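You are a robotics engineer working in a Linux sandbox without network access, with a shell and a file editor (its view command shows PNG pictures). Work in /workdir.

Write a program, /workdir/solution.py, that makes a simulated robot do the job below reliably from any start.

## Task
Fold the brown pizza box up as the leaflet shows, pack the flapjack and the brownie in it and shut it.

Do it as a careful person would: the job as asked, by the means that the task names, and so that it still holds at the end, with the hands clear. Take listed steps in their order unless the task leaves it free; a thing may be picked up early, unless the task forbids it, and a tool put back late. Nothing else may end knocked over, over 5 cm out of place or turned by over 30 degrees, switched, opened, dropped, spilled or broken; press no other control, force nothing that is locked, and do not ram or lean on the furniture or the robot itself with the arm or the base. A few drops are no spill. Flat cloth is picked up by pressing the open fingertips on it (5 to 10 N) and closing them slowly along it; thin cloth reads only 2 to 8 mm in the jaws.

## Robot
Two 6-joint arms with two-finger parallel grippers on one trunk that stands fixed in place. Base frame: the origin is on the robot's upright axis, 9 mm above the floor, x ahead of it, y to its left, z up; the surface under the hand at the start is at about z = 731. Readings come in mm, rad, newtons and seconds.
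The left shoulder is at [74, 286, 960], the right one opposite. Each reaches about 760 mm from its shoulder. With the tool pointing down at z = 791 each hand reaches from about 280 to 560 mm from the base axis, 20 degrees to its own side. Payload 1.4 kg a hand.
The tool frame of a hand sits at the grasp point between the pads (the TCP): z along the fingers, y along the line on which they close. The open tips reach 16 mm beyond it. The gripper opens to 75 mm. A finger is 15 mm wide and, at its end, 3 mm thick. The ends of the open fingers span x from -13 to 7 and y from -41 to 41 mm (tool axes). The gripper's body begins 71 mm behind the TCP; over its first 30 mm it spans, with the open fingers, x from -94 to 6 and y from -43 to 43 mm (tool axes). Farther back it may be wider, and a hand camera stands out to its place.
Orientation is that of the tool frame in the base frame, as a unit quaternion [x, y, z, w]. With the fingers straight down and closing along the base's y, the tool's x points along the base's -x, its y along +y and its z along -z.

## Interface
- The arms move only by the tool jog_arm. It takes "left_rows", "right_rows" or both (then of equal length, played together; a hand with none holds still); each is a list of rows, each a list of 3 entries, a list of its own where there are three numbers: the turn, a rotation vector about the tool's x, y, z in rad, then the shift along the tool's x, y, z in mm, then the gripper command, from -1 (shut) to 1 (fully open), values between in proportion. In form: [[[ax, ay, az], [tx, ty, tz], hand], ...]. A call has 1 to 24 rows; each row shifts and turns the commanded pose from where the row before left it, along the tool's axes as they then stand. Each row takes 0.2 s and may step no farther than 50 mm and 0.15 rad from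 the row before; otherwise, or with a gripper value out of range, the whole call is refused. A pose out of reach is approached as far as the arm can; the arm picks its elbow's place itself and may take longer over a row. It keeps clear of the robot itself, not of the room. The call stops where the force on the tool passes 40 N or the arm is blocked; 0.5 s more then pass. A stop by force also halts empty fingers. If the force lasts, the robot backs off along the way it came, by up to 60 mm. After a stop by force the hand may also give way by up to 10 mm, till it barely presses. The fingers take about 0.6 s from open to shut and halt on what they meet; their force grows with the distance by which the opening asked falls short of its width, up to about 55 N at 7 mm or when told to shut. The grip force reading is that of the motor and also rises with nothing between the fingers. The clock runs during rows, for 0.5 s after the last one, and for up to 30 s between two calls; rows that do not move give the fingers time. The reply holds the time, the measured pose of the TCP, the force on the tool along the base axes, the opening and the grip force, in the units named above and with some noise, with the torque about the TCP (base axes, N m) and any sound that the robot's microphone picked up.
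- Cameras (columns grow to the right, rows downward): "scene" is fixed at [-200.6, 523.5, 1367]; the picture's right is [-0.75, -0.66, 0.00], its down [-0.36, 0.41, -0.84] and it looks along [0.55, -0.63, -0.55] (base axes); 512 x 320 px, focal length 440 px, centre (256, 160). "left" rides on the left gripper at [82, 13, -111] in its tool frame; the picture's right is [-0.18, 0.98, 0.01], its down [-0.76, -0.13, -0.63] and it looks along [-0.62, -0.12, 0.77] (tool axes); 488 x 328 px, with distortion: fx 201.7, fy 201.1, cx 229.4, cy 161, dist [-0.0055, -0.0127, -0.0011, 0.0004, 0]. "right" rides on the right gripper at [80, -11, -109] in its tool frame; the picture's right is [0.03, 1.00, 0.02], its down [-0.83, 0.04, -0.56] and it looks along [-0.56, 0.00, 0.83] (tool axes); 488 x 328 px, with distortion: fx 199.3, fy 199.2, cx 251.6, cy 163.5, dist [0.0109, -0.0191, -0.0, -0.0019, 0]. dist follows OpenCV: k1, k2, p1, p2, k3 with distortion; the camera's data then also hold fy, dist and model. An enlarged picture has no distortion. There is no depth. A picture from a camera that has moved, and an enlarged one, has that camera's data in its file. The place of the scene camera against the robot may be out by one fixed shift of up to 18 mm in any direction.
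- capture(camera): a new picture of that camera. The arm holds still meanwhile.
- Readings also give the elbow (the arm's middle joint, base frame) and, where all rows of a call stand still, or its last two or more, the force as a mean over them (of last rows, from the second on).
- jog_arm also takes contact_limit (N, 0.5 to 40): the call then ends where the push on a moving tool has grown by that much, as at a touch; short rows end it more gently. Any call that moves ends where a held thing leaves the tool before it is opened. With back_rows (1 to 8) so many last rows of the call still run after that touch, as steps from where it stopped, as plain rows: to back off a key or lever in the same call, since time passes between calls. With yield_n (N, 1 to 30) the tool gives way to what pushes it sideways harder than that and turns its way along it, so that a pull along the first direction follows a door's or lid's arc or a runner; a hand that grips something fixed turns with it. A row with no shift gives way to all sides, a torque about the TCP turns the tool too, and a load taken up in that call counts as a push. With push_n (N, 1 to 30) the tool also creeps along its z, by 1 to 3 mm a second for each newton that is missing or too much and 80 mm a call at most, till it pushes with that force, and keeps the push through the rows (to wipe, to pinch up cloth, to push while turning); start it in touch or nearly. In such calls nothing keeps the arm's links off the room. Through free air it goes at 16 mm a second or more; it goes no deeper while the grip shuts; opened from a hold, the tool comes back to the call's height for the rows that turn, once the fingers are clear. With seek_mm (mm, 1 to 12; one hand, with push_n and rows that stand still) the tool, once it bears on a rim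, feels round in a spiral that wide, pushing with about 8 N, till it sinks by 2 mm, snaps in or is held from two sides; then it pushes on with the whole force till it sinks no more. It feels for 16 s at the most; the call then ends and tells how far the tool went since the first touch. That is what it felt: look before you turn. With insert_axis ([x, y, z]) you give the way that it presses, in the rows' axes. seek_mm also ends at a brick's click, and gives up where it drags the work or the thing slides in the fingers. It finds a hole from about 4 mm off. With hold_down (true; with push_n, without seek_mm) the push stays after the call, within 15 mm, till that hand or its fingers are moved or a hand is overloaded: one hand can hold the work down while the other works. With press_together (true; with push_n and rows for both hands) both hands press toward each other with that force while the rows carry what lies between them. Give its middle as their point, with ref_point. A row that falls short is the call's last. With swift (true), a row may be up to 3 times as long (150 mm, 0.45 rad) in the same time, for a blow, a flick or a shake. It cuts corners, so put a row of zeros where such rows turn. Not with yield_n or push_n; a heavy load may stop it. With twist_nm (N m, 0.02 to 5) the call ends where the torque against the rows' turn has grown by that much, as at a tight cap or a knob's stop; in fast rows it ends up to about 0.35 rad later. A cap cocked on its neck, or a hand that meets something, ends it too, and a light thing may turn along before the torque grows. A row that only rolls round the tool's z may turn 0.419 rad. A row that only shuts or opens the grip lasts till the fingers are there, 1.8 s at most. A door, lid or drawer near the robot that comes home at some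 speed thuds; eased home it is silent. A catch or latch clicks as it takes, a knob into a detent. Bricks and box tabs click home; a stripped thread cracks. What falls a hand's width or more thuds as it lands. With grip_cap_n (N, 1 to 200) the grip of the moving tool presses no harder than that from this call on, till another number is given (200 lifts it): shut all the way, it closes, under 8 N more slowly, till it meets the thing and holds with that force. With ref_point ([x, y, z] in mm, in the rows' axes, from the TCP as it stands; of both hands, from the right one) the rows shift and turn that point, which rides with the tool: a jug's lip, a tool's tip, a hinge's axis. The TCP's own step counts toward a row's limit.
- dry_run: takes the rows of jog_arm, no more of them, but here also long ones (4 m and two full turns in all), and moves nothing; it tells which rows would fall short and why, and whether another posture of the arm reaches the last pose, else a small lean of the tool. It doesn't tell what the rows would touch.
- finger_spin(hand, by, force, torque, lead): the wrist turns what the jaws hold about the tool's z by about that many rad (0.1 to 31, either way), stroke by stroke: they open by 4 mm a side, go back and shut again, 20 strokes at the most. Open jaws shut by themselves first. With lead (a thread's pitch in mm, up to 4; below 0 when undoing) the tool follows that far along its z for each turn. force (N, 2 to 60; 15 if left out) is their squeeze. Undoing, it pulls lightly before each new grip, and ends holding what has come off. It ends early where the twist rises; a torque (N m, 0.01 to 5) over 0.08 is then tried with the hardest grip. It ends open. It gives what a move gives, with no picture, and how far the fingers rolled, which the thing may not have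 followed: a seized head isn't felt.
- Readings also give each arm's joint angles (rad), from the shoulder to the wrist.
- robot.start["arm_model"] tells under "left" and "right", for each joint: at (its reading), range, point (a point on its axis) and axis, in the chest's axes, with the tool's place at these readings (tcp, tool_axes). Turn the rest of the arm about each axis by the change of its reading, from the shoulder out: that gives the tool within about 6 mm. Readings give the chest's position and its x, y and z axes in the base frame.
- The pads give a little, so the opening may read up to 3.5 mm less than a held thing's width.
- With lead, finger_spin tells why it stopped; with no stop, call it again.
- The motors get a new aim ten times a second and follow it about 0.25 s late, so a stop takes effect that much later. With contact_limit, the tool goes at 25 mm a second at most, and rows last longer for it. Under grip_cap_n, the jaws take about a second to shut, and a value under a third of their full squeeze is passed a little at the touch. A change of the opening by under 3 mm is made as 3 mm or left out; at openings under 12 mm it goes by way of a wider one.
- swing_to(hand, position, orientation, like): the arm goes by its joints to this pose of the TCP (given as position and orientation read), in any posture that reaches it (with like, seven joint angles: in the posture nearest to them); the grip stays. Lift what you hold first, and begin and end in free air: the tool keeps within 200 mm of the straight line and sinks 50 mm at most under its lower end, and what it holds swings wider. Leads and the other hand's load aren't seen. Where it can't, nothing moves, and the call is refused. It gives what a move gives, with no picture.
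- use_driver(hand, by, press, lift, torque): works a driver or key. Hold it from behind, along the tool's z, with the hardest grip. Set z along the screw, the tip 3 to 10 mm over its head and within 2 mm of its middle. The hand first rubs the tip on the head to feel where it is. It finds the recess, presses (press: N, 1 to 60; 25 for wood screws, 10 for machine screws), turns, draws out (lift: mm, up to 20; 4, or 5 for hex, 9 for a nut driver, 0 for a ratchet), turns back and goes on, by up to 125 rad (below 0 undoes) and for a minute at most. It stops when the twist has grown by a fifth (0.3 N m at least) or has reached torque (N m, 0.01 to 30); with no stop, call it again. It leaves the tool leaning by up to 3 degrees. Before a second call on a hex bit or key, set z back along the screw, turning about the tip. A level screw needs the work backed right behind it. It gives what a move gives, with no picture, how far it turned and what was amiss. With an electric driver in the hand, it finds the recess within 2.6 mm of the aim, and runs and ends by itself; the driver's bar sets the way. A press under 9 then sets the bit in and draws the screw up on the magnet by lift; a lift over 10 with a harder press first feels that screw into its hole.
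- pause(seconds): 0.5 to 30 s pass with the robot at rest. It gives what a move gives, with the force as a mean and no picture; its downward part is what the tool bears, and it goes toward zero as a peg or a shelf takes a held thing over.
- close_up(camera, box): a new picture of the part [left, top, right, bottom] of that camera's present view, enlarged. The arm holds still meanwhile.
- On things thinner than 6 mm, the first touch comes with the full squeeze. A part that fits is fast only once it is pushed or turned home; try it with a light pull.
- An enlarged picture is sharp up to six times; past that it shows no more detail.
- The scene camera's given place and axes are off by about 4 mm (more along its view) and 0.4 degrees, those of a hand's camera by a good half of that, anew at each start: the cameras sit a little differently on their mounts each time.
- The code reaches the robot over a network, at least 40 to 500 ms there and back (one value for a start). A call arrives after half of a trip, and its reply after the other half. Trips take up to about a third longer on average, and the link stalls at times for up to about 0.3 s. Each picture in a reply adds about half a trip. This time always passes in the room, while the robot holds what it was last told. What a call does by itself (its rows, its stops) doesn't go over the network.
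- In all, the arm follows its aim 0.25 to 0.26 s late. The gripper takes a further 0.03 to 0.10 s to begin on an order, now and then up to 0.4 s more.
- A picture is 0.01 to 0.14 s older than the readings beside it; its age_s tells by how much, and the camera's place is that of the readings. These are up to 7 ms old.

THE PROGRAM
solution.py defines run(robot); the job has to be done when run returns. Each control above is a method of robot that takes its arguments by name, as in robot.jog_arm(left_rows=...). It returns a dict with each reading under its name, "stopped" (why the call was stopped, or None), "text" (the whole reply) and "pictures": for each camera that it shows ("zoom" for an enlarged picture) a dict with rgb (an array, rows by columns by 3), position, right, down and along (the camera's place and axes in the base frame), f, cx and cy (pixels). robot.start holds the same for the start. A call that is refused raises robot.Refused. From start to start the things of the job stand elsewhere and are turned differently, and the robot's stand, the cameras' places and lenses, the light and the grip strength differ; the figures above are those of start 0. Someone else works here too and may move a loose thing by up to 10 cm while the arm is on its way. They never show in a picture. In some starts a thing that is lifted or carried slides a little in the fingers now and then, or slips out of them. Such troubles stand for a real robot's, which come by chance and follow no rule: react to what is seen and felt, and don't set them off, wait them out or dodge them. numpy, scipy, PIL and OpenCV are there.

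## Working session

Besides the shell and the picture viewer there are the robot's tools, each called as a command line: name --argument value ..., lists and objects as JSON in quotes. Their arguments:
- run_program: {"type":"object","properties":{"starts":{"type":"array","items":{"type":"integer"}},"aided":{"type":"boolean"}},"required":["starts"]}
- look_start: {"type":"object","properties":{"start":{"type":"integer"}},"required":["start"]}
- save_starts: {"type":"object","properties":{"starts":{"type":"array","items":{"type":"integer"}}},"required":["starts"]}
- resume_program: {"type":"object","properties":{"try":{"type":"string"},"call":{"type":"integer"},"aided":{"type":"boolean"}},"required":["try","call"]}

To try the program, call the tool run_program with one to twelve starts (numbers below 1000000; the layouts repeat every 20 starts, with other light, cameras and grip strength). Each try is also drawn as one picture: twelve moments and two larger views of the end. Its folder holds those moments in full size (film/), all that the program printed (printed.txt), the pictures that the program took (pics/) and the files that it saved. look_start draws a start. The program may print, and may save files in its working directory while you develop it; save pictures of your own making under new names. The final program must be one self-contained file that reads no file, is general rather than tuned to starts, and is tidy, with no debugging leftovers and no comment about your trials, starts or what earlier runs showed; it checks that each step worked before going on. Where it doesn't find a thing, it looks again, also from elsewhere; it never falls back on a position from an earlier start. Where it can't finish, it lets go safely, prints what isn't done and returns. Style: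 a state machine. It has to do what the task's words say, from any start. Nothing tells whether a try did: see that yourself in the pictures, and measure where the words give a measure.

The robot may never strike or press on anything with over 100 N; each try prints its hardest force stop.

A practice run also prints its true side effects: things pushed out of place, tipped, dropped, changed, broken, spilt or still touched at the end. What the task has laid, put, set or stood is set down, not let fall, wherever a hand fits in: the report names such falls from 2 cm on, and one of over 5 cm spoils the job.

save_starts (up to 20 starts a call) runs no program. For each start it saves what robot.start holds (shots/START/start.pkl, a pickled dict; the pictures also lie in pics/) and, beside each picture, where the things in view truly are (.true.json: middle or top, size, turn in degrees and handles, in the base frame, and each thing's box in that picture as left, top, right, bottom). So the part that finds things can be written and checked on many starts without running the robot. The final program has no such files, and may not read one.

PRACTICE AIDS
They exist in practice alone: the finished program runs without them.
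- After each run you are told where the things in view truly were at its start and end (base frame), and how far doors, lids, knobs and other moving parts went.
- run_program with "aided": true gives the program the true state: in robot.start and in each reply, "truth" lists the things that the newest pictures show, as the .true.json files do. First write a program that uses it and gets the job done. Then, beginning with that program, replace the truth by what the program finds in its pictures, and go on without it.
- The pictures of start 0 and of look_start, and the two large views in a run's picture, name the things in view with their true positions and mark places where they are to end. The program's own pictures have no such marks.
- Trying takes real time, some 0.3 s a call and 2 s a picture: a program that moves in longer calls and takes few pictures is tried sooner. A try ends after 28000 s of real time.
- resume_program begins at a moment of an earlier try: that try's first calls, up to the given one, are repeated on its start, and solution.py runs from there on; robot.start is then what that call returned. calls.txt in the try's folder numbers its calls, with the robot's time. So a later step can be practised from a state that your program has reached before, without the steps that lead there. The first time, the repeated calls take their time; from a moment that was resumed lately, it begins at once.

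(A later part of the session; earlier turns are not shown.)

```bash
cd /workdir && cat dev/job.py dev/look.py
```

```text
from fold import *  #DEV
from pack import *  #DEV
from collections import Counter
from functools import partial

MOST_TURNS = 36
EASY_MOVES = 4

# Where the box's floor (x, y, yaw) leaves the hands most room for each kind of work, and what is far from there.
FLAT_SPOT, WALLS_SPOT, LID_SPOT, PACK_SPOT = (350, -170, 0), (378, -160, 0.05), (372, -80, 0.09), (355, -60, 0.05)
FAR = np.array([15, 50, 0.1])

# For each panel that is bent over: where along it a hand may work, and where the other one may hold.
GRIPS = {
    "side+": ((-30, -55), [(-45, 60)]),
    "side-": ((-30, -55), [(25, 60), (0, 75)]),
    "wing+": ((25, 0), [(-45, -195), (-45, -175), (-20, -185), (-20, -170)]),
    "wing-": ((25, 0, -20), [(35, -180), (15, -170), (0, -175)]),
    "flap": ((0, 25), [(-35, -200), (-35, -185), (-20, -185), (0, -185)]),
}


class Job:
    """The state machine. A state goes by what was last measured: it gives True if its step is done, and otherwise
    makes one stroke toward that and measures again."""

    def __init__(self, robot):
        self.rig = Rig(robot)
        self.nearest, self.strokes, self.choices = None, Counter(), {}
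        self.state, self.turns, self.upset, self.pressed_home = 0, 0, False, False

    STATES = (
        ("survey", "find the box and the board"),
        ("free", "get the blank clear of the cloth"),
        ("sides", "fold up the sides"),
        ("ears", "fold in the ears"),
        ("front_wall", "fold up the front wall"),
        ("inner_wall", "roll in the inner wall and lock its tabs"),
        ("lid_edges", "fold up the lid's wings and flap"),
        ("back_wall", "fold up the back wall"),
        ("pack", "pack the flapjack and the brownie"),
        ("shut", "shut the lid"),
    )

    @property
    def failures(self):
        """A step that did not work, a refused call, or a fit that has no solution."""
        return Trouble, self.rig.robot.Refused, ValueError

    def run(self):
        while self.state < len(self.STATES) and self.turns < MOST_TURNS:
            self.turns += 1
            turn_begins(self)  #DEV
            try:
                if self.upset:
                    self.recover()
                if getattr(self, self.STATES[self.state][0])():
                    self.state, self.turns = self.state + 1, 0
                    stage_done(self)  #DEV
            except self.failures as trouble:
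                troubled(trouble)  #DEV
                print("While trying to %s: %s" % (self.STATES[self.state][1], trouble))
                self.upset = True
        self.finish()

    def recover(self):
        for arm in self.rig.arms:
            self.rig.back_out(arm)
        if self.state:
            inspect(self.rig, self.rig.right)
        self.upset = False

    def finish(self):
        for move, arm in product((self.rig.back_out, self.rig.park)[not self.upset:], self.rig.arms):
            try:
                move(arm)
            except self.failures as trouble:
                print("While clearing the hands: %s" % trouble)
        undone = [words for _, words in self.STATES[self.state:]]
        print("Not done: %s." % "; ".join(undone) if undone else "The box is folded, packed and shut.")

    # Helpers of the states

    def roomier_place(self, stroke, slide, spot):
        """A place near the spot with clearly more room for a stroke, if that is needed and the box can get there.
        Its floor never comes much nearer to the table's edge than the blank lay."""
        rig, here = self.rig, self.rig.places[-1]
        worth = 3 if self.strokes["move", self.state] < EASY_MOVES else 9
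        best, least, tried = None, rig.rehearse(stroke, here) - worth, [here]
        yaws = np.radians(np.arange(-24, 17, 4)) if slide is carry_box else here[2:]
        places = np.array(list(product(range(300, 421, 10), range(-260, -39, 20), yaws)))
        for place in places[np.linalg.norm((places - spot) / FAR, axis=1).argsort()]:
            if least < (2 if best is None else 3) or len(tried) > 30:
                break
            new = np.linalg.norm((place - tried) / FAR, axis=1).min() > 0.9
            if new and place[0] > self.nearest + 55 and rig.squeeze(place) < min(least - 1, 8):
                tried.append(place)
                lack = rig.rehearse(stroke, place) + rig.squeeze(place)
                if lack < least and rig.rehearse(partial(slide, rig, place), here) < 8:
                    best, least = place, lack
        if len(tried) > 1: debug("! place", stroke.func.__name__, place_of(rig.box()).round(), None if best is None else best * [1, 1, 57.3], round(least, 1), len(tried))  #DEV
        return best

    def work(self, spot, looker, stroke, *arguments):
        """Makes a stroke, measures what it did and gives its answer. Where the hands lack room for it,
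        the box is moved instead."""
        rig, kind, stroke = self.rig, (stroke, *arguments[:1]), partial(stroke, self.rig, *arguments)
        rig.chosen = self.choices.setdefault(kind, Counter())
        slide = carry_box if rig.angles["side+"] > 60 else drag_box
        place, answer = self.roomier_place(stroke, slide, spot), None
        if place is None:
            self.strokes[kind] += 1
            answer = stroke()
        else:
            self.strokes["move", self.state] += 1
            slide(rig, place)
        inspect(rig, looker if place is None else rig.right)
        return answer

    def pry(self, spot, name, to_angle):
        self.work(spot, self.rig.right, pry_up, name, to_angle)

    def stands(self, spot, name, least, angles, dwells):
        """Gives whether a panel rests at least this steeply, and else bends it, farther and longer each time."""
        rig, bends = self.rig, self.strokes[bend_over, name]
        if rig.angles[name] >= least - 2 * np.clip(bends - 1, 0, 4):
            return True
        if rig.angles[name] < 10:
            self.pry(spot, name, 42)
        else:
            nth = min(bends, len(angles) - 1) if rig.angles[name] > 0.6 * least else 0
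            self.work(spot, rig.right, bend_over, name, *GRIPS[name], angles[nth], dwells[nth])
        return False

    # States

    def survey(self):
        rig = self.rig
        find_box(rig)
        calibrate(rig, rig.right)
        calibrate(rig, rig.left)
        rig.things = find_things(rig)
        self.nearest = apply(rig.box(), [(-SIDE_END, v, 0) for v in (-EAR_V, EAR_V)])[:, 0].min()
        return True

    def free(self):
        rig, here = self.rig, self.rig.places[-1]
        if rig.gaps_at(here).get("cloth", np.inf) < -4 and self.strokes[drag_box] < 3:
            self.strokes[drag_box] += 1
            drag_box(rig, here - 42 * rig.box()[:3, 0])
        else:
            along = cloth_on_blank(rig) if self.strokes[drag_box] and self.turns < 7 else None
            if along is None:
                return True
            pull_off_cloth(rig, along)
        inspect(rig, rig.right)
        return False

    def sides(self):
        return all(self.stands(spot, name, 76, (147, 150), (60, 150))
                   for spot, name in ((FLAT_SPOT, "side+"), (WALLS_SPOT, "side-")))

    def ears(self):
        rig = self.rig
        for name in ("back ear+", "back ear-", "front ear+", "front ear-"):
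            if rig.angles[name] < 66:
                arm = rig.right if "back" in name else rig.left
                self.work(WALLS_SPOT, arm, tuck_ear, name, arm, min(146 + 7 * self.strokes[tuck_ear, name], 160))
                return False
        return True

    def front_wall(self):
        rig = self.rig
        if rig.angles["front"] > 38:
            return True
        if Stance(rig, "front").on_edge(front_shape(rig), 0)[1] < 10:
            self.pry(WALLS_SPOT, "inner", 52)
        else:
            self.work(WALLS_SPOT, rig.left, raise_front)
        return False

    def inner_wall(self):
        rig = self.rig
        if rig.angles["front"] > 72 and sum(front_shape(rig)) > 230:
            rig.lock(LOCKED)
            return True
        if sum(front_shape(rig)[1:]) > 80:
            self.work(LID_SPOT, rig.left, unroll_front)
            return False
        if not (self.ears() and self.front_wall()):
            return False
        for name in ("side+", "side-"):
            if rig.angles[name] < 78 and self.strokes[straighten, name] <= self.strokes[roll_and_lock,]:
                self.work(LID_SPOT, rig.right, straighten, name)
                return False
        self.work(LID_SPOT, rig.left, roll_and_lock)
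        return False

    def lid_edges(self):
        return (all(self.stands(LID_SPOT, name, 89, (158, 161, 168), (10, 20, 60)) for name in ("wing+", "wing-"))
                and self.stands(LID_SPOT, "flap", 50, (120, 132, 144), (0, 0, 0)))

    def back_wall(self):
        rig = self.rig
        if rig.angles["back"] > 22:
            return True
        self.work(LID_SPOT, rig.left, lift_lid if lid_end(rig)[1] < 30 else raise_back)
        return False

    def pack(self):
        rig = self.rig
        packed = sum(self.strokes[pack_bar, slot] for slot in SLOTS)
        rig.things["board"] = find_board(rig)
        bars, slack = find_bars(rig, packed), 9 + 2 * max(packed - 2, 0)
        loose = [bar for bar in bars if not any(lies_in(rig, bar, slot, slack) for slot in SLOTS)]
        if not loose:
            return True
        other = bars[1] if loose[0] is bars[0] else bars[0]
        free = max(SLOTS, key=lambda slot: np.linalg.norm(apply(rig.box(), (slot, 0, 0)) - other[:3, 3]))
        self.work(PACK_SPOT, rig.left, pack_bar, free, loose[0])
        return False

    def shut(self):
        rig = self.rig
        level = rig.angles["back"] > 75 and abs(rig.angles["back"] + rig.angles["lid"] - 182) < 3.6
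        if level and (self.pressed_home or self.strokes[shut_lid,] > 2) and not bars_show(rig):
            return True
        if self.back_wall():
            self.pressed_home = self.work(LID_SPOT, rig.left, shut_lid)
        return False


def run(robot):
    Job(robot).run()
from rig import *  #DEV
from itertools import islice

DOWNWARD = np.diag([1.0, -1.0, -1.0])
SIGHT = np.array([-0.3, 0.0, 0.954])        # from a hand's camera into the free part of its picture
BOARD = 10.0
APEXES = np.array([[5.2, -38.6, 15.0], [5.2, 38.6, 15.0]])


def take_picture(rig, arm):
    return prepare(rig.robot.capture(camera=arm.side)["pictures"][arm.side])


def viewpoints(rig, arm, target, distance, slants=(0, 20)):
    """Joint angles at which a hand has room and sees a point, the upright ones first."""
    parked = arm_spheres(rig.other(arm), PARKED, FULL_OPEN)
    inward = unit((arm.chain.points[0] - target) * [1, 1, 0])
    for lean, slant, heading in product((0, 20, 40), slants, sorted(range(0, 360, 30), key=lambda h: abs(h - 180))):
        R = (turn(np.radians(lean) * np.cross(UP, inward)) @ turn([0, 0, np.radians(heading)])
             @ turn([0, np.radians(slant), 0]) @ DOWNWARD)
        q = arm.joints_for(frame(R, target - R @ (arm.lens[:3, 3] + distance * SIGHT)))
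        if max((R @ SIGHT)[2], R[2, 2]) < -0.72 and arm.chain.margin(q) > 0.15:
            spheres = arm_spheres(arm, q, FULL_OPEN)
            if not rig.cramp(spheres) and sphere_gap(spheres, parked) > 70:
                yield q


def view(rig, arm, q):
    """A picture from these joint angles, with the other arm out of the way."""
    rig.park(rig.other(arm))
    rig.travel(arm, q)
    return take_picture(rig, arm)


def overviews(rig, arm, spots, distance):
    """Pictures from high above some places on the table."""
    for spot in spots:
        q = next(viewpoints(rig, arm, np.array([*spot, TABLE]), distance, (0, -15)), None)
        if q is not None:
            yield view(rig, arm, q)


def overview(rig, arm, spots, distance):
    """A picture from above the first of the places that the hand can get over."""
    picture = next(overviews(rig, arm, spots, distance), None)
    if picture is None:
        raise Trouble("the %s hand has no room to look" % arm.side)
    return picture


def find_box(rig):
    """Searches the whole work place for the box as far as it has been folded."""
    for arm, spots in ((rig.right, [(340, -210), (400, -120), (330, -330)]), (rig.left, [(350, 0)])):
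        for picture in overviews(rig, arm, spots, 400):
            camera = arm.pose() @ arm.lens
            known = set(PANELS) - set(carried_by(rig.worked))
            ends = folded(visible_lines(rig.angles, np.array([-100, -60, 380.0]), known), rig.angles)
            places = search(picture, camera, ends[::1 + len(ends) // 100] + TABLE * UP, np.arange(200, 560, 8.0),
                            np.arange(-370, 60, 8.0), np.radians(np.arange(-64, 65, 2.0)), 6)
            rig.box_moved(6, 0.03, places[0])
            rig.box_moved(3, 0.01, max(places, key=lambda at: (rig.measure(arm, picture, at)[0].match - 0.3).sum()))
            if rig.take_in(arm, picture) is not None:
                return
    raise Trouble("the box is not to be seen")


def clarity(rig, eye):
    """How well the angles of the creases that were worked on would show to an eye."""
    lines = visible_lines(rig.angles, eye, carried_by(rig.worked))
    rays = unit(folded(lines, rig.angles) - eye)
    sideways = unit(np.cross(rays[:, 0], rays[:, 1]))
    moved = [unit(folded(lines, {**rig.angles, name: rig.angles[name] + 1}) - eye) for name in rig.worked]
    slopes = np.einsum("nj,cnkj->cn", sideways, moved)
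    return np.linalg.slogdet(np.eye(len(slopes)) + 1e6 * slopes @ slopes.T)[1] / len(slopes)


def close_views(rig, arm):
    """Views of the creases that were worked on, from places that lie well apart across them."""
    frames, names = panel_frames(rig.angles), rig.worked or ["floor"]
    target = 0.8 * np.mean([apply(frames[name], [*np.mean(PANELS[name][3], 0), 0]) for name in names], 0)
    axis = frames[names[0]][:3, :3] @ np.cross([*PANELS[names[0]][2], 0], UP) if rig.worked else UP
    joints = list(viewpoints(rig, arm, apply(rig.box(), target), 250))
    eyes = np.array([apply(inverse(rig.box()) @ arm.corrected(q), arm.lens[:3, 3]) for q in joints])
    merits = [(clarity(rig, eye) if rig.worked else 0) - 0.3 * np.abs(q - arm.q).max() for q, eye in zip(joints, eyes)]
    apart = np.full(len(joints), 220.0 if rig.worked else 100.0)
    for _ in joints[:4]:
        best = np.argmax(merits + 5 * np.log(apart + 1))
        apart = np.minimum(apart, np.linalg.norm(np.cross(eyes - eyes[best], axis), axis=1))
        picture = view(rig, arm, joints[best])
        camera = rig.take_in(arm, picture)
        if camera is not None:
            yield picture, line_marks(picture), camera


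def inspect(rig, arm):
    """Measures where the box now is, and the angles of its creases."""
    rig.box_moved(5, 0.035)
    views = list(islice(close_views(rig, arm), 2))
    if len(views) < 2:
        find_box(rig)
        views = list(islice(close_views(rig, arm), 2))
    if not views:
        raise Trouble("the box's shape is not to be made out")
    rig.angles = find_shape(views, rig.angles, rig.worked, rig.locked)
    shape_report(rig, views)  #DEV
    rig.worked = []


def approach(rig, arm, way):
    """Takes a hand over a waypoint, and makes sure from there that the box still is where it was."""
    was = rig.box()
    rig.hover(arm, way)
    if rig.take_in(arm, take_picture(rig, arm)) is None:
        inspect(rig, arm)
        if np.abs(twist(inverse(was) @ rig.box()) * [0, 0, 150, 1, 1, 0]).max() > 8:
            raise Trouble("the box has been moved")
        rig.hover(arm, way)


def fingertip_picture(rig, arm):
    whole = rig.robot.start["pictures"][arm.side]
    pixels = to_pixels(whole, apply(inverse(arm.lens), APEXES))
    size = np.array(whole["rgb"].shape[1::-1])
    part = np.r_[np.clip(pixels.min(0) - 22, 0, size - 40), np.clip(pixels.max(0) + 22, 40, size)]
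    return rig.robot.close_up(camera=arm.side, box=part.astype(int).tolist())["pictures"]["zoom"]


def find_lens(arm, pictures):
    """The camera's place on the hand, by where enlarged pictures on different grounds show the open fingertips."""
    ys, zs = np.arange(-9, 9, 0.1), np.arange(9, -12, -0.1)
    rays = []
    for tip in APEXES:
        grid = apply(inverse(arm.mount), tip + np.stack(np.broadcast_arrays(0, ys[None], zs[:, None]), -1))
        red = np.max([cv2.remap(p["rgb"][..., 0], to_pixels(p, grid).astype(np.float32), None, cv2.INTER_LINEAR)
                      for p in pictures], 0)
        low, high = np.percentile(red[-30:], 8), np.median(red[:60])
        labels, _ = ndimage.label(red < (low + high) / 2)
        finger = labels == labels[-1, red[-1].argmin()]
        top = finger.any(1).argmax()
        if high < 1.8 * low + 10 or not 5 < top < len(zs) - 30 or finger[top + 12].sum() > 50:
            return None
        rays.append(unit(tip + [0, ys[finger[top + 12]].mean(), zs[top]] - arm.mount[:3, 3]))
    square = [np.eye(3) - np.outer(ray, ray) for ray in rays]
    lens = np.linalg.solve(sum(square) + 0.02 * np.eye(3),
                           sum(A @ tip for A, tip in zip(square, APEXES)) + 0.02 * arm.mount[:3, 3])
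    debug("lens", arm.side, lens - arm.mount[:3, 3])  #DEV
    return lens if np.linalg.norm(lens - arm.mount[:3, 3]) < 9 else None


def calibrate(rig, arm):
    """Learns an arm's errors by looking at the blank, each time from where the hand's pose is least sure."""
    def doubt(q):
        H = rig.predict(arm, q, np.zeros(6), len(rig.places) - 1)[1] * np.c_[[60, 60, 60, 1, 1, 1]]
        return np.trace(H @ rig.covariance @ H.T)

    def views(distance):
        spots = apply(rig.box(), [(0, v, 0) for v in ((70, -50, -190) if arm is rig.right else (150, 50, -60))])
        return [q for spot in spots for q in viewpoints(rig, arm, spot, distance, (-15, 10))]

    def next_view(choice):
        rig.travel(arm, choice.pop(int(np.argmax([doubt(q) for q in choice]))))

    def look():
        if rig.take_in(arm, take_picture(rig, arm)) is None:
            find_box(rig)
            rig.park(rig.other(arm))

    rig.park(rig.other(arm))
    far, tips, lens = views(270), [], None
    while lens is None and len(tips) < 5:
        next_view(far)
        tips.append(fingertip_picture(rig, arm))
        look()
        lens = find_lens(arm, tips[-2:]) if len(tips) > 1 else None
    if lens is not None:
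        for sight in rig.sights:
            if sight[0] is arm:
                sight[4][:] = sight[4] @ frame(origin=arm.lens[:3, 3] - lens)
        arm.lens[:3, 3] = lens
    near = views(215)
    for _ in range(4):
        next_view(near)
        look()


def largest_patch(mask, xs, ys, height, inset, bridge):
    """The block that stands on the table over the largest patch in a top view, if there is a large one.
    Parts that are only some cells apart count as one."""
    mask = ndimage.binary_opening(mask, iterations=2)
    labels = ndimage.label(ndimage.binary_dilation(mask, iterations=bridge))[0] * mask
    i, j = np.nonzero(labels == 1 + np.bincount(labels.ravel(), minlength=2)[1:].argmax())
    if len(i) < 450:
        return None
    middle, size, yaw = cv2.minAreaRect(np.c_[xs[i], ys[j]].astype(np.float32))
    return Block(lying(*middle, np.radians(yaw), TABLE), np.r_[np.divide(size, 2) - inset, height])


def find_board(rig):
    """The block that the board, the least red thing on the table, fills with the bars on it."""
    arm, xs, ys = rig.left, np.arange(170, 680, 4.0), np.arange(-120, 480, 4.0)
    for picture in overviews(rig, arm, [(370, 160), (460, 200), (300, 250), (400, 60), (420, 330)], 400):
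        red = top_view(picture, redness(picture), arm.pose() @ arm.lens, frame(origin=(TABLE + BOARD) * UP), xs, ys)
        record(rig, picture, arm.pose() @ arm.lens, kind='board')  #DEV
        least, table = np.percentile(red, (1.5, 70))
        for share in (0.58, 0.72):
            board = largest_patch(red < table - max(share * (table - least), 0.1), xs, ys, BOARD + BAR[2], -5, 8)
            if board and np.abs(board.half[:2] - 96).max() < 18:
                return board
    raise Trouble("the board with the bars is not to be seen")


def find_leaflet(picture, camera):
    """The block behind the leaning leaflet, by the foot and the left edge of its white page."""
    xs, ys, yaws = np.arange(420, 720, 4.0), np.arange(-440, -120, 4.0), np.radians(np.arange(-30, 31, 2.0))
    upward, warm = np.array([0.5, 0, 0.866]), redness(picture, BLUE)
    pairs = ([((-7, -s, 0), 8 * upward - (0, s, 0)) for s in np.linspace(10, 280, 14)]
             + [(s * upward + (0, 6, 0), s * upward - (0, 6, 0)) for s in np.linspace(10, 110, 7)])

    def contrast(yaw, pair):
        off, on = (top_view(picture, warm, camera, frame(origin=point), xs, ys)
                   for point in apply(lying(0, 0, yaw, TABLE), pair))
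        return np.clip(off - on, -0.05, 0.25)

    scores = np.array([np.mean([contrast(yaw, pair) for pair in pairs], 0) for yaw in yaws])
    k, i, j = np.unravel_index(ndimage.gaussian_filter(scores, 0.7).argmax(), scores.shape)
    debug("leaflet", xs[i], ys[j], round(np.degrees(yaws[k])), scores[k, i, j].round(2))  #DEV
    half = np.array([60, 210, 153])
    pose = lying(xs[i], ys[j], yaws[k], TABLE) @ frame(turn([0, np.pi / 6, 0])) @ frame(origin=half * [1, -1, 1])
    return Block(pose, half) if scores[k, i, j] > 0.09 else None


def cloth_on_blank(rig):
    """Where along the flat blank's far edge the yellow cloth lies across it, if it does."""
    picture = overview(rig, rig.right, apply(rig.box(), [(50, 90, 0), (0, 50, 0)])[:, :2], 300)
    us, vs = np.arange(SIDE_END - 2, SIDE_END + 5, 2.0), np.arange(-140, 146, 2.0)
    yellow = top_view(picture, redness(picture, BLUE) * picture["free"], rig.right.pose() @ rig.right.lens,
                      rig.box() @ frame(origin=4 * UP), us, vs)
    record(rig, picture, rig.right.pose() @ rig.right.lens, kind='things')  #DEV
    covered = vs[yellow.min(0) > 0.38]
    debug('cloth on', len(covered), covered[:1], covered[-1:])  #DEV
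    return np.median(covered) if len(covered) > 3 else None


def find_things(rig):
    """What stands round the box: beyond it the leaflet and the yellow cloth, if they are near, and the board."""
    picture = overview(rig, rig.right, [(560, -260), (500, -260)], 400)
    camera = rig.right.pose() @ rig.right.lens
    record(rig, picture, camera, kind='things')  #DEV
    xs, ys = np.arange(420, 760, 4.0), np.arange(-300, 140, 4.0)
    yellow = top_view(picture, redness(picture, BLUE), camera, frame(origin=(TABLE + 10) * UP), xs, ys)
    table, most = np.percentile(yellow, (45, 97))
    things = {"cloth": largest_patch(yellow > table + max(0.42 * (most - table), 0.15), xs, ys, 45, 14, 3),
              "leaflet": find_leaflet(picture, camera), "board": find_board(rig)}
    return {name: block for name, block in things.items() if block}
```

```bash
cd /workdir && cat dev/rig.py dev/belief.py
```

```text
from belief import *  #DEV
from clear import *  #DEV
from collections import Counter
from contextlib import contextmanager, suppress

PARKED = np.array([-0.25, 0.1, 1.6, 1.3, 1.57, 0.0])
RAISED = np.array([0.25, 1.45, 1.25])       # shoulder, elbow and wrist with the hand high above everything
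ARMS_APART, AIMS_APART = 24.0, 15.0
MOST_LACK = 13.0
MOST_STRAIN = 0.42      # rad by which a joint can be held back before its motor gives up


class Rehearsed(Exception):
    """Ends the rehearsal of a stroke, with the room that the hands would lack."""


class Rig(Belief):
    """Moves both arms and keeps them clear of each other, of the robot, of the box and of the other things."""

    def __init__(self, robot):
        super().__init__(robot.start)
        self.robot, self.heard, self.things = robot, "", {}
        self.rehearsing, self.chosen = False, Counter()

    # Motion

    def jog(self, aims, checked, **options):
        """Makes one call of the robot, unless it tells beforehand that a row would fall short."""
        before = {arm: arm.aim for arm in aims}
        rows = {arm.side + "_rows": [arm.row(*aim) for aim in its] for arm, its in aims.items()}
        if checked and "fall short" in self.robot.dry_run(**rows)["text"]:
            debug('! dry', self.robot.dry[:150], round(sphere_gap(*[arm_spheres(a, a.aim, a.opening) for a in self.arms])))  #DEV
            for arm in aims:
                arm.let_be()
                arm.aim = before[arm]
            raise OutOfReach("a hand would come too near to the robot")
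        reply = self.robot.jog_arm(**rows, **options)
        for arm in self.arms:
            arm.read(reply)
        if reply.get('heard'): debug('! sound', reply['heard'])  #DEV
        self.heard += reply.get("heard") or ""
        return reply

    def send(self, aims, rest=1, checked=True, **options):
        """Plays the arms' aims together, and some rows of rest. Card that springs away from a finger stops
        the robot as a lost load would; the move then goes on from there."""
        aims = {arm: arm.spaced(its) for arm, its in aims.items()}
        count = max(map(len, aims.values())) + rest
        aims = {arm: its + its[-1:] * (count - len(its)) for arm, its in aims.items()}
        for first in range(0, count, 24):
            reply = self.jog({arm: its[first:first + 24] for arm, its in aims.items()}, checked, **options)
            stopped = reply["stopped"] or ""
            if "left the tool" in stopped and not (self.left.holding or self.right.holding):
                debug('!', stopped[:60])  #DEV
                row = re.search(r"row (\d+)", stopped)
                done = first + (int(row[1]) - 1 if row else 0)
                remaining = {arm: aims[arm][done:] if arm in aims else [(arm.aim, arm.opening)] for arm in self.arms}
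                for arm in self.arms:
                    arm.aim = arm.q.copy()
                return self.send(remaining, 1, checked, **options)
            if stopped or "out of reach" in reply["text"]:
                for arm in self.arms:
                    if stopped:
                        arm.let_be()
                    else:
                        self.reset(arm)
                raise Trouble("a move was cut short: %s" % (stopped or "out of reach"))

    def play(self, steps, **options):
        for arm, its in steps.items():
            if min(arm.chain.margin(q) for q, _, _ in its) < 0.005:
                debug(min((q for q, _, _ in its), key=arm.chain.margin).round(2).tolist())  #DEV
                raise OutOfReach("the %s hand can't reach" % arm.side)
        self.send({arm: arm.aims(its) for arm, its in steps.items()}, **options)

    def go(self, arm, *ways, **options):
        self.play({arm: arm.lines(ways)}, **options)

    def wait(self, seconds):
        for _ in range(int(np.ceil(seconds / 30))):
            reply = self.robot.pause(seconds=float(seconds / np.ceil(seconds / 30)))
            for arm in self.arms:
                arm.read(reply)

    def reset(self, arm):
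        """Tells the robot anew, as an absolute pose, that an arm is meant to be where it is."""
        debug('! reset', arm.side, (1000 * (arm.aim - arm.q)).round())  #DEV
        arm.let_be()
        T = arm.chain.pose(arm.aim)
        with suppress(self.robot.Refused):
            arm.read(self.robot.swing_to(hand=arm.side, position=T[:3, 3].tolist(),
                                         orientation=Rotation.from_matrix(T[:3, :3]).as_quat().tolist(),
                                         like=np.insert(arm.aim, 2, 0).tolist()))

    def trim(self, arm, within=0.8):
        """Nudges a hand in free air until it is where it was asked to be."""
        for _ in range(5):
            if np.linalg.norm(apply(arm.pose(), TIP) - apply(arm.goal(), TIP)) < within:
                break
            self.send({arm: [arm.trimmed_aim()]})

    def follow(self, arm, ways, axes, low, high, force, slack=5.0):
        """Goes through the waypoints against a load, which is learned on the way in each waypoint's own axes
        and kept within bounds. The waypoints go along when the box and the hand that holds it give way.
        Gives how many of them were reached before the hand stuck or slipped off."""
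        force, holder = np.array(force, float), self.other(arm)
        held = apply(holder.pose(), TIP)

        def lag_behind(way, R):
            pose = frame(origin=(apply(holder.pose(), TIP) - held) * [1, 1, 0]) @ way.pose
            return pose, R.T @ (apply(pose, way.at) - apply(arm.pose(), way.at))

        for reached, (way, R) in enumerate(zip(ways, axes)):
            pose, lag = lag_behind(way, R)
            for tries in range(12 if lag[0] > 0 or way is ways[-1] else -1, -1, -1):
                try:
                    self.go(arm, Way(pose, way.opening, R @ force, way.step, way.at))
                except OutOfReach:
                    return reached
                pose, lag = lag_behind(way, R)
                debug("follow", reached, force, lag, (pose - way.pose)[:2, 3], watch(self))  #DEV
                if abs(lag[1]) > 25:
                    return reached
                lag[0] += max(abs(lag[1]) - 10, 0)
                give = (R.T @ arm.chain.jacobian(arm.q, way.at)[:3]) ** 2 @ (1 / STIFFNESS)
                was, force = force, np.clip(force + 0.7 * lag / give, low, high)
                if lag[0] < slack and (abs(force[1] - was[1]) * give[1] < slack or lag[0] < -slack):
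                    break
                if lag[0] >= slack and (was[0] >= high[0] or not tries):
                    return reached
        return len(ways)

    # Planning

    def other(self, arm):
        return self.left if arm is self.right else self.right

    @contextmanager
    def supposing(self, angles):
        """Lets moves be planned for the box as it is going to be."""
        present, self.angles = self.angles, {**self.angles, **angles}
        try:
            yield
        finally:
            self.angles = present

    def rehearse(self, stroke, place):
        """The room that the hands would lack for a stroke if the box lay at a place. Nothing moves."""
        present, self.places[-1], self.rehearsing = self.places[-1], place, True
        try:
            stroke()
        except Rehearsed as rehearsed:
            return rehearsed.args[0]
        finally:
            self.places[-1], self.rehearsing = present, False

    def gaps_at(self, place):
        """The distance from each of the other things if the box lay at a place."""
        frames = panel_frames(self.angles)
        outline = [apply(frames[name], [*ends[0], 0]) for name, ends in zip(LINE_PANELS, LINE_ENDS)]
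        return {name: block_gap(apply(lying(*place, TABLE), outline), block) for name, block in self.things.items()}

    def squeeze(self, to):
        """How much too near the box would come to the other things on its way to a place. Cloth gives way."""
        gaps = [self.gaps_at(place) for place in np.linspace(self.places[-1], to, 5)]
        return sum(max(min(gap, 8) - later[name] for later in gaps).clip(0) * (0.5 if name == "cloth" else 1)
                   for name, gap in gaps[0].items())

    def cramp(self, spheres, touch=(), aloft=True):
        """By how many mm an arm would lack room from the robot, the box, the other things and the table; aloft,
        also from whatever else may lie on the table."""
        local = np.c_[apply(inverse(self.box()), spheres[:, :3]), spheres[:, 3]]
        fingers, frames = 2 * len(FINGER), panel_frames(self.angles)
        gaps = panel_gaps(local, frames)
        standing = [gaps[name][:fingers].min() for name, T in frames.items()
                    if touch is not None and name not in touch and T[2, 2] < 0.98]
        heights = local[:, 2] - local[:, 3]
        lacks = [trunk_lack(spheres), 14 - min(gap[fingers:].min() for gap in gaps.values()),
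                 58 - heights.min() if aloft else 16 - heights[fingers:].min(), 2 * (9 - min(standing, default=9))]
        lacks += [max((-5 if name == "cloth" else 6) - block_gap(spheres[:fingers], block),
                      14 - block_gap(spheres[fingers:], block))
                  for name, block in self.things.items() if name not in (touch or ())]
        self.why = lacks  #DEV
        return max(0, *lacks)

    def rate(self, arm, plan, options):
        """For each option whose waypoints, plan(option), the arm can reach: the lack of room, the option, and the
        spheres that the arm fills, truly and as it is told, which is what the robot keeps clear. Options count
        less if they come late or were chosen for this stroke before."""
        for rank, option in enumerate(options):
            worst, filled, told = 0, [], []
            for way in plan(option):
                q = arm.joints_for(way.pose)
                aim = q + arm.press_angles(q, way.push)
                spare = arm.chain.margin(q) - 0.15, arm.chain.margin(aim) - 0.05, MOST_STRAIN - np.abs(aim - q).max()
                worst = max(worst, -120 * min(spare))
                if worst <= MOST_LACK:
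                    filled.append(arm_spheres(arm, q, way.opening))
                    told.append(arm_spheres(arm, aim, way.opening) if way.push.any() else filled[-1])
                    cramp = 0 if way.on_box else self.cramp(filled[-1], way.touch, False)
                    worst = max(worst, trunk_lack(told[-1]), cramp)
                if worst > MOST_LACK:
                    if os.environ.get('WHY'): print(option, len(filled), round(worst), np.round(getattr(self, "why", 0)), q.round(2).tolist())  #DEV
                    break
            else:
                worst += 2 * rank / len(options) + min(2 * self.chosen[option], 5)
                yield worst, option, [spheres[spheres[:, 3] > 2.5] for spheres in map(np.vstack, (filled, told))]

    def choose(self, arm, plan, options):
        """The first of the options that leave an arm most room to work alone; the other one is parked."""
        others = arm_spheres(self.other(arm), PARKED, FULL_OPEN)
        best, least = None, MOST_LACK + 4
        for lack, option, (spheres, _) in self.rate(arm, plan, options):
            if os.environ.get('WHY'): print(option, lack, sphere_gap(spheres, others))  #DEV
            lack += max(0, ARMS_APART - sphere_gap(spheres, others))
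            if lack < least:
                best, least = [option], lack
            if least < 2:
                break
        self.settle(best, least)
        self.park(self.other(arm))
        return best[0]

    def choose_both(self, arm, plan, options, others_plan, others_options):
        """An option for each arm, such that they can work side by side."""
        firsts, seconds = (sorted(self.rate(*its), key=lambda rated: rated[0]) for its in
                           ((arm, plan, options), (self.other(arm), others_plan, others_options)))
        best, least = None, MOST_LACK + 4
        for first, second in sorted(product(firsts[:60], seconds[:80]), key=lambda pair: pair[0][0] + pair[1][0]):
            lack = first[0] + second[0]
            if lack >= least:
                break
            for stride in (5, 1):
                if lack < least:
                    gaps = [sphere_gap(some[::stride], others[::stride]) for some, others in zip(first[2], second[2])]
                    lack = first[0] + second[0] + max(0, ARMS_APART - gaps[0], 1.5 * (AIMS_APART - gaps[1]))
            if os.environ.get('WHY'): print('pair', first[1], second[1], round(first[0]), round(second[0]), [round(sphere_gap(*s)) for s in zip(first[2], second[2])])  #DEV
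            if lack < least:
                best, least = (first[1], second[1]), lack
        self.settle(best, least)
        return best

    def settle(self, choice, lack):
        if self.rehearsing:
            raise Rehearsed(lack)
        debug("! choose", "", choice, round(lack, 1))  #DEV
        if choice is None:
            raise Trouble("the hands have no room to work")
        self.chosen.update(choice)

    def edge_away(self, arm):
        """Draws a hand that stands close by the box straight away from it, the way that has most room."""
        other = self.other(arm)
        others = arm_spheres(other, other.q, other.width)

        def lack(q):
            spheres = arm_spheres(arm, q, arm.opening)
            return max(self.cramp(spheres), ARMS_APART - sphere_gap(spheres, others))

        def route(direction):
            poses = (frame(origin=length * unit(direction)) @ arm.goal() for length in range(15, 100, 15))
            return [arm.chain.clipped(arm.joints_for(pose), 0.55) for pose in poses]

        for _ in range(3):
            if self.cramp(arm_spheres(arm, arm.wanted, FULL_OPEN)) > 12:
                routes = map(route, filter(any, product((-1, 0, 1), (-1, 0, 1), (1, 0))))
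                best = min(routes, key=lambda joints: sum(map(lack, joints)) + 2 * lack(joints[-1]))
                debug('! edge', arm.side, [round(lack(q)) for q in best], (arm.corrected(best[-1]) - arm.goal())[:3, 3])  #DEV
                self.send({arm: arm.aims([(q, arm.opening, np.zeros(6)) for q in best])})

    def travel(self, arm, q, opening=FULL_OPEN, first=False):
        """Takes a hand through free air to these joint angles, over the box and round the other arm,
        which is parked if this one goes first and finds it in the way."""
        other = self.other(arm)
        others = arm_spheres(other, other.q, other.width)

        def raised(q, by):
            return np.r_[q[0], q[1:4] + by * (RAISED - q[1:4]), q[4:]]

        def lack(route):
            passed = (arm_spheres(arm, a + share * (b - a), opening)
                      for a, b in zip(route, route[1:]) for share in np.arange(0.05, 1, 0.1))
            return max(max(self.cramp(spheres), ARMS_APART - sphere_gap(spheres, others)) for spheres in passed)

        self.edge_away(arm)
        best, least = None, np.inf
        for by in (0, 0.2, 0.45, 0.7, 1):
            route = [arm.wanted] + [raised(arm.wanted, by), raised(q, by)] * (by > 0) + [q]
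            cost = lack(route) + 2 * by
            if cost < least:
                best, least = route, cost
            if cost < 2 * by + 1:
                break
        if first and least > 4:
            self.park(other)
            return self.travel(arm, q, opening)
        if least > 10: debug("! travel", arm.side, round(least), max([round(self.cramp(arm_spheres(arm, a + t * (b - a), opening))), i, round(t, 2), np.argmax(self.why).item()] for i, (a, b) in enumerate(zip(best, best[1:])) for t in np.arange(0.05, 1, 0.1).tolist()))  #DEV
        if least > 22:
            raise Trouble("the %s hand has no free way" % arm.side)
        self.play({arm: arm.sweep(best, opening)}, rest=2)

    def park(self, arm):
        if not np.allclose(arm.wanted, PARKED):
            self.travel(arm, PARKED)

    def hover(self, arm, way, height=85.0, first=True):
        """Takes a hand to a height over a waypoint."""
        lift = TABLE + height - apply(way.pose, TIP)[2]
        self.travel(arm, arm.joints_for(frame(origin=lift * UP) @ way.pose), way.opening, first)

    def lift_off(self, arm, height=85.0):
        """Stops pressing, where the hand has got to, and raises it as straight as its joints allow."""
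        here = frame(arm.goal()[:3, :3], (arm.pose() if arm.push.any() else arm.goal())[:3, 3])
        lift = max(TABLE + height - apply(here, TIP)[2], 10)
        steps = arm.lines([Way(frame(origin=6 * UP) @ here, step=10), Way(frame(origin=lift * UP) @ here, step=15)])
        self.send({arm: arm.aims([(arm.chain.clipped(q, 0.4), *rest) for q, *rest in steps])})
        if np.abs(arm.aim - arm.q).max() > 0.075:
            self.reset(arm)

    def back_out(self, arm):
        """Lets go of the card and draws a hand back above the box: along its fingers, or else upward."""
        for back in (-arm.pose()[:3, 2], UP, unit((0.6, 0, 1))):
            here = arm.pose()
            length = (TABLE + 100 - apply(here, TIP)[2]) / max(back[2], 0.6)
            if length > 25:
                ways = [Way(here, min(arm.width + 14, FULL_OPEN), step=4),
                        Way(frame(origin=length * back) @ here, step=8)]
                with suppress(Trouble):
                    self.send({arm: arm.aims(arm.lines(ways))}, checked=False)
            self.reset(arm)
            if length <= 25:
                return
from arm import *  #DEV
from see import *  #DEV

TABLE = 740.0       # the table's height by definition; the true one shows in the arms' fitted errors
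JITTER = np.diag([0.002] * 3 + [0.5] * 3) ** 2


class Belief:
    """What is known of the box and of the arms' errors; every sight of the box improves both."""

    def __init__(self, start):
        self.left, self.right = self.arms = Arm("left", start), Arm("right", start)
        self.angles, self.worked, self.locked = dict.fromkeys(CREASES, 0.0), [], {}
        self.places, self.drifts, self.sights = [np.zeros(3)], [(np.zeros(3), np.array([500, 500, 3.0]))], []
        self.covariance = np.diag(np.r_[ERROR_SPREAD, ERROR_SPREAD, 0, 0, 0] ** 2)

    def box(self, epoch=-1):
        return lying(*self.places[epoch], TABLE)

    def box_moved(self, by_mm, by_rad, to=None):
        """Notes that the box may now be so far from where it was, or from where it was taken to."""
        self.places.append(np.array(self.places[-1] if to is None else to, float))
        spread = np.array([by_mm, by_mm, by_rad])
        self.drifts.append((self.places[-1] - self.places[-2], 3 * spread))
        grow = np.eye(len(self.covariance))
        grow = np.vstack([grow, grow[-3:]])
        self.covariance = grow @ self.covariance @ grow.T
        self.covariance[-3:, -3:] += np.diag(spread ** 2)

    def expect(self, angles):
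        """Notes that some creases are about to be bent, and where they should come to rest."""
        self.worked = [name for name in CREASES if name in angles or name in self.worked]
        self.angles = {**self.angles, **angles}

    def lock(self, angles):
        """Notes that some creases can't move any more."""
        self.angles, self.worked, self.locked = {**self.angles, **angles}, [], angles

    def predict(self, arm, q, strain, epoch):
        """Hand pose in the box's axes, and its change (hand axes) with every unknown."""
        T, slopes = arm.corrected(q, strain, slopes=True)
        B, count = self.box(epoch), len(ERROR_MEAN)
        H = np.zeros((6, len(self.covariance)))
        first = count * self.arms.index(arm)
        H[:, first:first + count] = slopes
        back, first = T[:3, :3].T, 2 * count + 3 * epoch
        H[3:, first:first + 2] = -back[:, :2]
        H[:, first + 2] = -np.r_[back[:, 2], back @ np.cross([0, 0, 1], T[:3, 3] - B[:3, 3])]
        return inverse(B) @ T, H

    def adjust(self):
        """Fits the arms' errors and the box's places to all sights so far."""
        count, size = len(ERROR_MEAN), len(self.covariance)
        links = np.eye(size)
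        links[2 * count + 3:, 2 * count:-3] -= np.eye(size - 2 * count - 3)
        mean = np.concatenate([ERROR_MEAN, ERROR_MEAN] + [d[0] for d in self.drifts])
        weight = np.concatenate([ERROR_SPREAD, ERROR_SPREAD] + [d[1] for d in self.drifts]) ** -2.0
        for sweep in range(4):
            x = np.concatenate([self.left.errors, self.right.errors] + self.places)
            normal, pull = links.T * weight @ links, links.T * weight @ (mean - links @ x)
            for arm, q, strain, epoch, seen, information in self.sights:
                T, H = self.predict(arm, q, strain, epoch)
                miss = twist(inverse(T) @ seen)
                trust = H.T @ information / (1 + (miss @ information @ miss / 20 if sweep > 1 else 0))
                normal, pull = normal + trust @ H, pull + trust @ miss
            self.covariance = np.linalg.inv(normal)
            x = x + self.covariance @ pull
            self.left.errors, self.right.errors = x[:count], x[count:2 * count]
            self.places = list(x[2 * count:].reshape(-1, 3))

    def measure(self, arm, picture, place=None):
        """Fits the box to a picture from a hand's camera, starting where it should be or at another place."""
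        T, H = self.predict(arm, arm.q, arm.strain(), len(self.places) - 1)
        prior = 2 * H @ self.covariance @ H.T + 9 * JITTER
        if place is not None:
            T = inverse(lying(*place, TABLE)) @ self.box() @ T
        record(self, picture, T, arm.lens, prior, self.angles, self.worked)  #DEV
        return fit_box(picture, T, arm.lens, prior, self.angles, self.worked), T, prior

    def take_in(self, arm, picture):
        """Learns from a picture. If it shows the box, gives the camera's pose in the box's axes."""
        fit, T, prior = self.measure(arm, picture)
        report(self, arm, picture, fit)  #DEV
        if len(fit.match) < 16 or fit.match.mean() < 0.38 or fit.weakest < 0.28:
            return None
        if fit.shift @ np.linalg.solve(prior, fit.shift) > 8:
            self.box_moved(8, 0.04)
        gained = np.linalg.inv(fit.covariance) - 0.9 * np.linalg.inv(prior)
        shift = np.linalg.solve(gained, np.linalg.solve(fit.covariance, fit.shift))
        self.sights.append((arm, arm.q, arm.strain(), len(self.places) - 1, T @ shifted(shift),
                            np.linalg.inv(np.linalg.inv(gained) + JITTER)))
        self.adjust()
        return T @ shifted(fit.shift) @ arm.lens
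```

```bash
cd /workdir && cat dev/pack.py; grep -n "" runs/074_start109/debug.txt | awk -F'[][]' '$2>=1395 && $2<=1505' | cut -c1-220 | head -70
```

```text
from look import *  #DEV

SLOTS = (35.0, -35.0)       # where the bars' middles go, across the box
SOFT_GRIP = 4.0


def bars_around(rig, picture, place, reach):
    """Frames of what may be a bar's top face within reach of a place, with their scores, the best first."""
    def resting(x, y, yaw):
        on_board = block_gap(np.array([[x, y, TABLE]]), rig.things["board"]) < 0
        return lying(x, y, yaw, TABLE + BAR[2] + (BOARD if on_board else CARD))

    camera, offsets = rig.left.pose() @ rig.left.lens, np.arange(-reach, reach + 1, 4.0)
    record(rig, picture, camera, place, reach, rig.things["board"], kind='bars')  #DEV
    places = search(picture, camera, BAR_RIM + (TABLE + 27) * UP, place[0] + offsets, place[1] + offsets,
                    np.radians(np.arange(0, 180, 4.0)), reach // 8)
    return sorted((fit_bar(picture, camera, resting(*at)) for at in places), key=lambda fit: -fit[1])


def bar_from_near(rig, top):
    """Looks closely at what may be a bar, from straight above and then askew, since it may glare.
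    Gives the frame of its top face if it is one."""
    for nth, slants in enumerate(((-15, 0), (0, -25), (-25, -15))):
        aim = top[:3, 3]
        for q in islice(viewpoints(rig, rig.left, aim, 200, slants), nth, nth + 1):
            seen, score = bars_around(rig, view(rig, rig.left, q), aim, 48)[0]
            debug('bar', seen[:2, 3], round(score, 2), bar_error(rig, seen))  #DEV
            if score > 0.55 and np.linalg.norm(seen[:3, 3] - aim) < 25:
                return seen
            if score < 0.28 + 0.1 * nth:
                return None
            top = seen if score > 0.45 else top
    return None


def find_bars(rig, packed):
    """Frames of the top faces of both bars, the one nearer to the box first. So many should be in it by now."""
    def new(top):
        return all(np.abs(apply(inverse(bar), top[:3, 3])[:2] / BAR[:2]).max() > 0.8 for bar in bars)

    arm, bars = rig.left, []
    box, board = rig.box()[:2, 3], rig.things["board"].pose[:2, 3]
    spots = [box + (0, 20)] * (packed > 0) + [board, (box + board) / 2, box + (20, 0)]
    for picture in overviews(rig, arm, spots + [board + polar(120, way) for way in (0, 180, 90, -90)], 300):
        for top, score in bars_around(rig, picture, apply(arm.pose(), arm.lens[:3, 3] + 300 * SIGHT), 152)[:6]:
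            seen = bar_from_near(rig, top) if score > 0.34 and new(top) else None
            if seen is not None and new(seen):
                bars.append(seen)
            if len(bars) == 2:
                return sorted(bars, key=lambda bar: np.linalg.norm(bar[:2, 3] - box))
    raise Trouble("%s not to be seen" % ("one bar is" if bars else "the bars are"))


def lies_in(rig, bar, slot, slack):
    """Whether no corner of a bar is farther beside its place in the box than that, or where the flap goes."""
    corners = apply(inverse(rig.box()) @ bar, BAR_CORNERS)
    return (np.abs(corners[:, :2] - (slot, -6)) < (BAR[1] / 2 + slack, FLOOR_V - 6)).all()


def bars_show(rig):
    """Whether a bar is to be seen in the box, from above its front."""
    picture = overview(rig, rig.left, apply(rig.box(), [(0, 50, 0), (0, 0, 0)])[:, :2], 280)
    tops = [rig.box() @ lying(slot, -2, np.pi / 2, CARD + BAR[2]) for slot in SLOTS]
    scores = [fit_bar(picture, rig.left.pose() @ rig.left.lens, top, (6, 4, 0.5, 0.04))[1] for top in tops]
    debug('show', [round(float(x), 2) for x in scores])  #DEV
    return max(scores) > 0.48


def bar_way(bar, end, tilt, lift=0.0, opening=None, step=14):
    """The fingertips on both sides of a bar's middle, a little above its foot."""
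    R = turn([0, 0, end * np.pi]) @ turn([0, np.radians(tilt), 0]) @ DOWNWARD
    return Way(bar @ frame(R, (lift + 6 - BAR[2]) * UP - R @ (TIP - [3, 0, 0])), opening, step=step,
               touch=("board", "cloth", "side+", "side-"))


def pack_bar(rig, slot, bar):
    """Takes a bar gently by its sides and sets it down in the box."""
    arm = rig.left

    def goal(turned):
        return rig.box() @ lying(slot, -2, (turned + 0.5) * np.pi, CARD + BAR[2])

    def over(top, end, tilt, opening=None):
        return bar_way(top, end, tilt, TABLE + 94 - top[2, 3], opening)

    def plan(option):
        tilt, end, turned = option
        tops = (bar, blend(bar, goal(turned), 0.5), goal(turned))
        return [over(top, end, tilt, 62) for top in tops] + [bar_way(top, end, tilt, 0, 62) for top in tops[::2]]

    def seen_again():
        picture = take_picture(rig, arm)
        record(rig, picture, arm.pose() @ arm.lens, bar, kind='bar')  #DEV
        top, score = fit_bar(picture, arm.pose() @ arm.lens, bar, (1, 2.5, 0.5, 0.02))
        debug('near bar', round(score, 2), bar_error(rig, top))  #DEV
        if score < 0.25:
            raise Trouble("the bar is no longer there")
        return top

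    def set_down(top):
        rig.go(arm, over(top, end, tilt), bar_way(top, end, tilt, 12))
        rig.trim(arm, 1.5)
        rig.go(arm, bar_way(top, end, tilt, -1.5, step=3))
        arm.holding = False
        rig.go(arm, bar_way(top, end, tilt, -1.5, 62, 50), rest=4)
        rig.lift_off(arm)

    tilt, end, turned = rig.choose(arm, plan, list(product((0, 4, 8, 12, -8, 18, 24, -20), (0, 1), (0, 1))))
    rig.hover(arm, bar_way(bar, end, tilt, 0, FULL_OPEN), 80)
    bar = seen_again()
    rig.go(arm, bar_way(bar, end, tilt, 22, 68))
    rig.trim(arm, 1.5)
    seen_again()
    rig.go(arm, bar_way(bar, end, tilt, 0, step=4))
    rig.trim(arm, 1.5)
    rig.go(arm, bar_way(bar, end, tilt, 0, 0, 50), rest=5, grip_cap_n=SOFT_GRIP)
    tell(rig, 'grip', arm)  #DEV
    if abs(arm.width - BAR[1]) > 7:
        raise Trouble("the fingers have missed the bar")
    arm.holding = True
    try:
        rig.go(arm, bar_way(bar, end, tilt, 8, step=4), over(bar, end, tilt))
        set_down(goal(turned))
    except Trouble:
        rig.wait(2)
        if abs(arm.width - BAR[1]) < 7:
            rig.lift_off(arm, 72)
            set_down(bar)
        raise
    finally:
        arm.holding = False
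321:[1408] grip  tip [ -0.2 302.5  13.4] err [-0.6  0.1 -1.7] F [ 3. -2. -1.] w 48.3
322:[1411] ! TROUBLE a move was cut short: stopped in row 7 (left hand): the held thing left the tool; the commanded pose is now the measured one ['pack', 'work', 'pack_bar', 'go', 'play', 'send']
323:[1411] == pack 3 t=2175
324:[1412] ! reset left [-11. -20. -16.   9.   0. -16.]
325:[1413] ! reset left [-1. -0. -1.  1.  0. -0.]
326:[1414] ! reset right [-0. -1.  1. -0.  0. -0.]
327:[1424] look r 114/0.37 0.38 d 3.3 10.3 [365. -83.   5.] 
328:[1427] look r 99/0.40 0.35 d 5.0 11.8 [365. -83.   5.] 
329:[1430] look r 116/0.35 0.25 d 0.5 3.8 [375. -96.  -0.] 
330:[1435] look r 86/0.41 0.40 d 0.3 1.7 [375. -96.  -0.] 
331:[1435] seen [376. -96.  -0.] back 64(nan) lid -5(nan) back ear+ 79(nan) wing+ 109(nan) back ear- 96(nan) wing- 103(nan)
332:[1452] bar [309.4 -96.9] 0.92 
333:[1458] bar [341.5 212.8] 0.76 
334:[1458] ! choose  [(18, 0, 0)] 1.2
335:[1461] near bar 0.92 
336:[1466] near bar 0.85 
337:[1472] grip  tip [-64.9   0.5   8.6] err [ 0.1 -0.6  0.7] F [ 1. -1.  3.] w 50.8
338:[1491] look l 96/0.71 0.62 d 7.0 6.3 [376. -96.  -0.] 
339:[1494] look l 105/0.65 0.58 d 0.5 2.1 [365. -95.  -7.] 
340:[1494] seen [364. -95.  -7.] back 57(nan) back ear+ 85(nan) wing+ 94(nan) back ear- 90(nan)
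341:[1494] == pack 4 t=2288
342:[1505] bar [412.  -96.1] 0.94 
```

```bash
cd /workdir && grep -n "" runs/074_start109/debug.txt | awk -F'[][]' '$2>=1290 && $2<=1411' | cut -c1-200; ls runs/074_start109/pics | awk -F_ '$1>=1350 && $1<=1500' | grep png | tr '\n' ' '; cat /tmp/sheet.py
```

```text
302:[1290] look l 49/0.82 0.73 d 0.3 2.2 [365. -82.   5.] 
303:[1290] seen [365. -83.   5.] back 53(nan) lid 4(nan) wing+ 100(nan)
304:[1290] == back_wall 3 t=2028
305:[1291] == pack 1 t=2028
306:[1302] bar [423.6 166.8] 0.9 
307:[1305] bar [339.1 213.8] 0.79 
308:[1305] ! choose  [(0, 0, 0)] 0.0
309:[1308] near bar 0.89 
310:[1321] near bar 0.95 
311:[1335] grip  tip [ 82.5 246.6  13.2] err [-3.5  0.6 -3.3] F [ 1. -1. -1.] w 50.0
312:[1360] look l 110/0.69 0.63 d 0.4 1.5 [365. -83.   5.] 
313:[1363] look l 127/0.67 0.63 d 0.3 0.6 [365. -83.   5.] 
314:[1363] seen [365. -83.   5.] wing- 84(nan)
315:[1363] == pack 2 t=2116
316:[1376] bar [328.6 -90.8] 0.95 
317:[1382] bar [339.  213.2] 0.76 
318:[1382] ! choose  [(8, 0, 0)] 0.5
319:[1385] near bar 0.77 
320:[1394] near bar 0.71 
321:[1408] grip  tip [ -0.2 302.5  13.4] err [-0.6  0.1 -1.7] F [ 3. -2. -1.] w 48.3
322:[1411] ! TROUBLE a move was cut short: stopped in row 7 (left hand): the held thing left the tool; the commanded pose is now the measured one ['pack', 'work', 'pack_bar', 'go', 'play', 'send']
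323:[1411] == pack 3 t=2175
1353_left.png 1354_zoom.png 1357_left.png 1362_left.png 1365_left.png 1368_left.png 1371_left.png 1384_left.png 1424_left.png 1427_left.png 1432_left.png 1435_left.png 1440_left.png 1443_left.png 1446_left.png 1449_left.png 1458_left.png 1488_right.png 1491_right.png 1494_right.png 1499_right.png import cv2,glob,numpy as np,sys
def rd(p,w=427,h=287):
    im=cv2.resize(cv2.imread(p),(w,h)); cv2.putText(im,p.split('/')[-1],(5,20),0,.6,(255,0,0),2); return im
d='/workdir/runs/%s/'%sys.argv[1]
ims=[rd(glob.glob(d+'pics/%03d_*.png'%int(a))[0] if a.isdigit() else d+a) for a in sys.argv[2:]]
ims+=[ims[0]*0]*(-len(ims)%3)
cv2.imwrite('/tmp/v.png',np.vstack([np.hstack(ims[i:i+3]) for i in range(0,len(ims),3)]))
```

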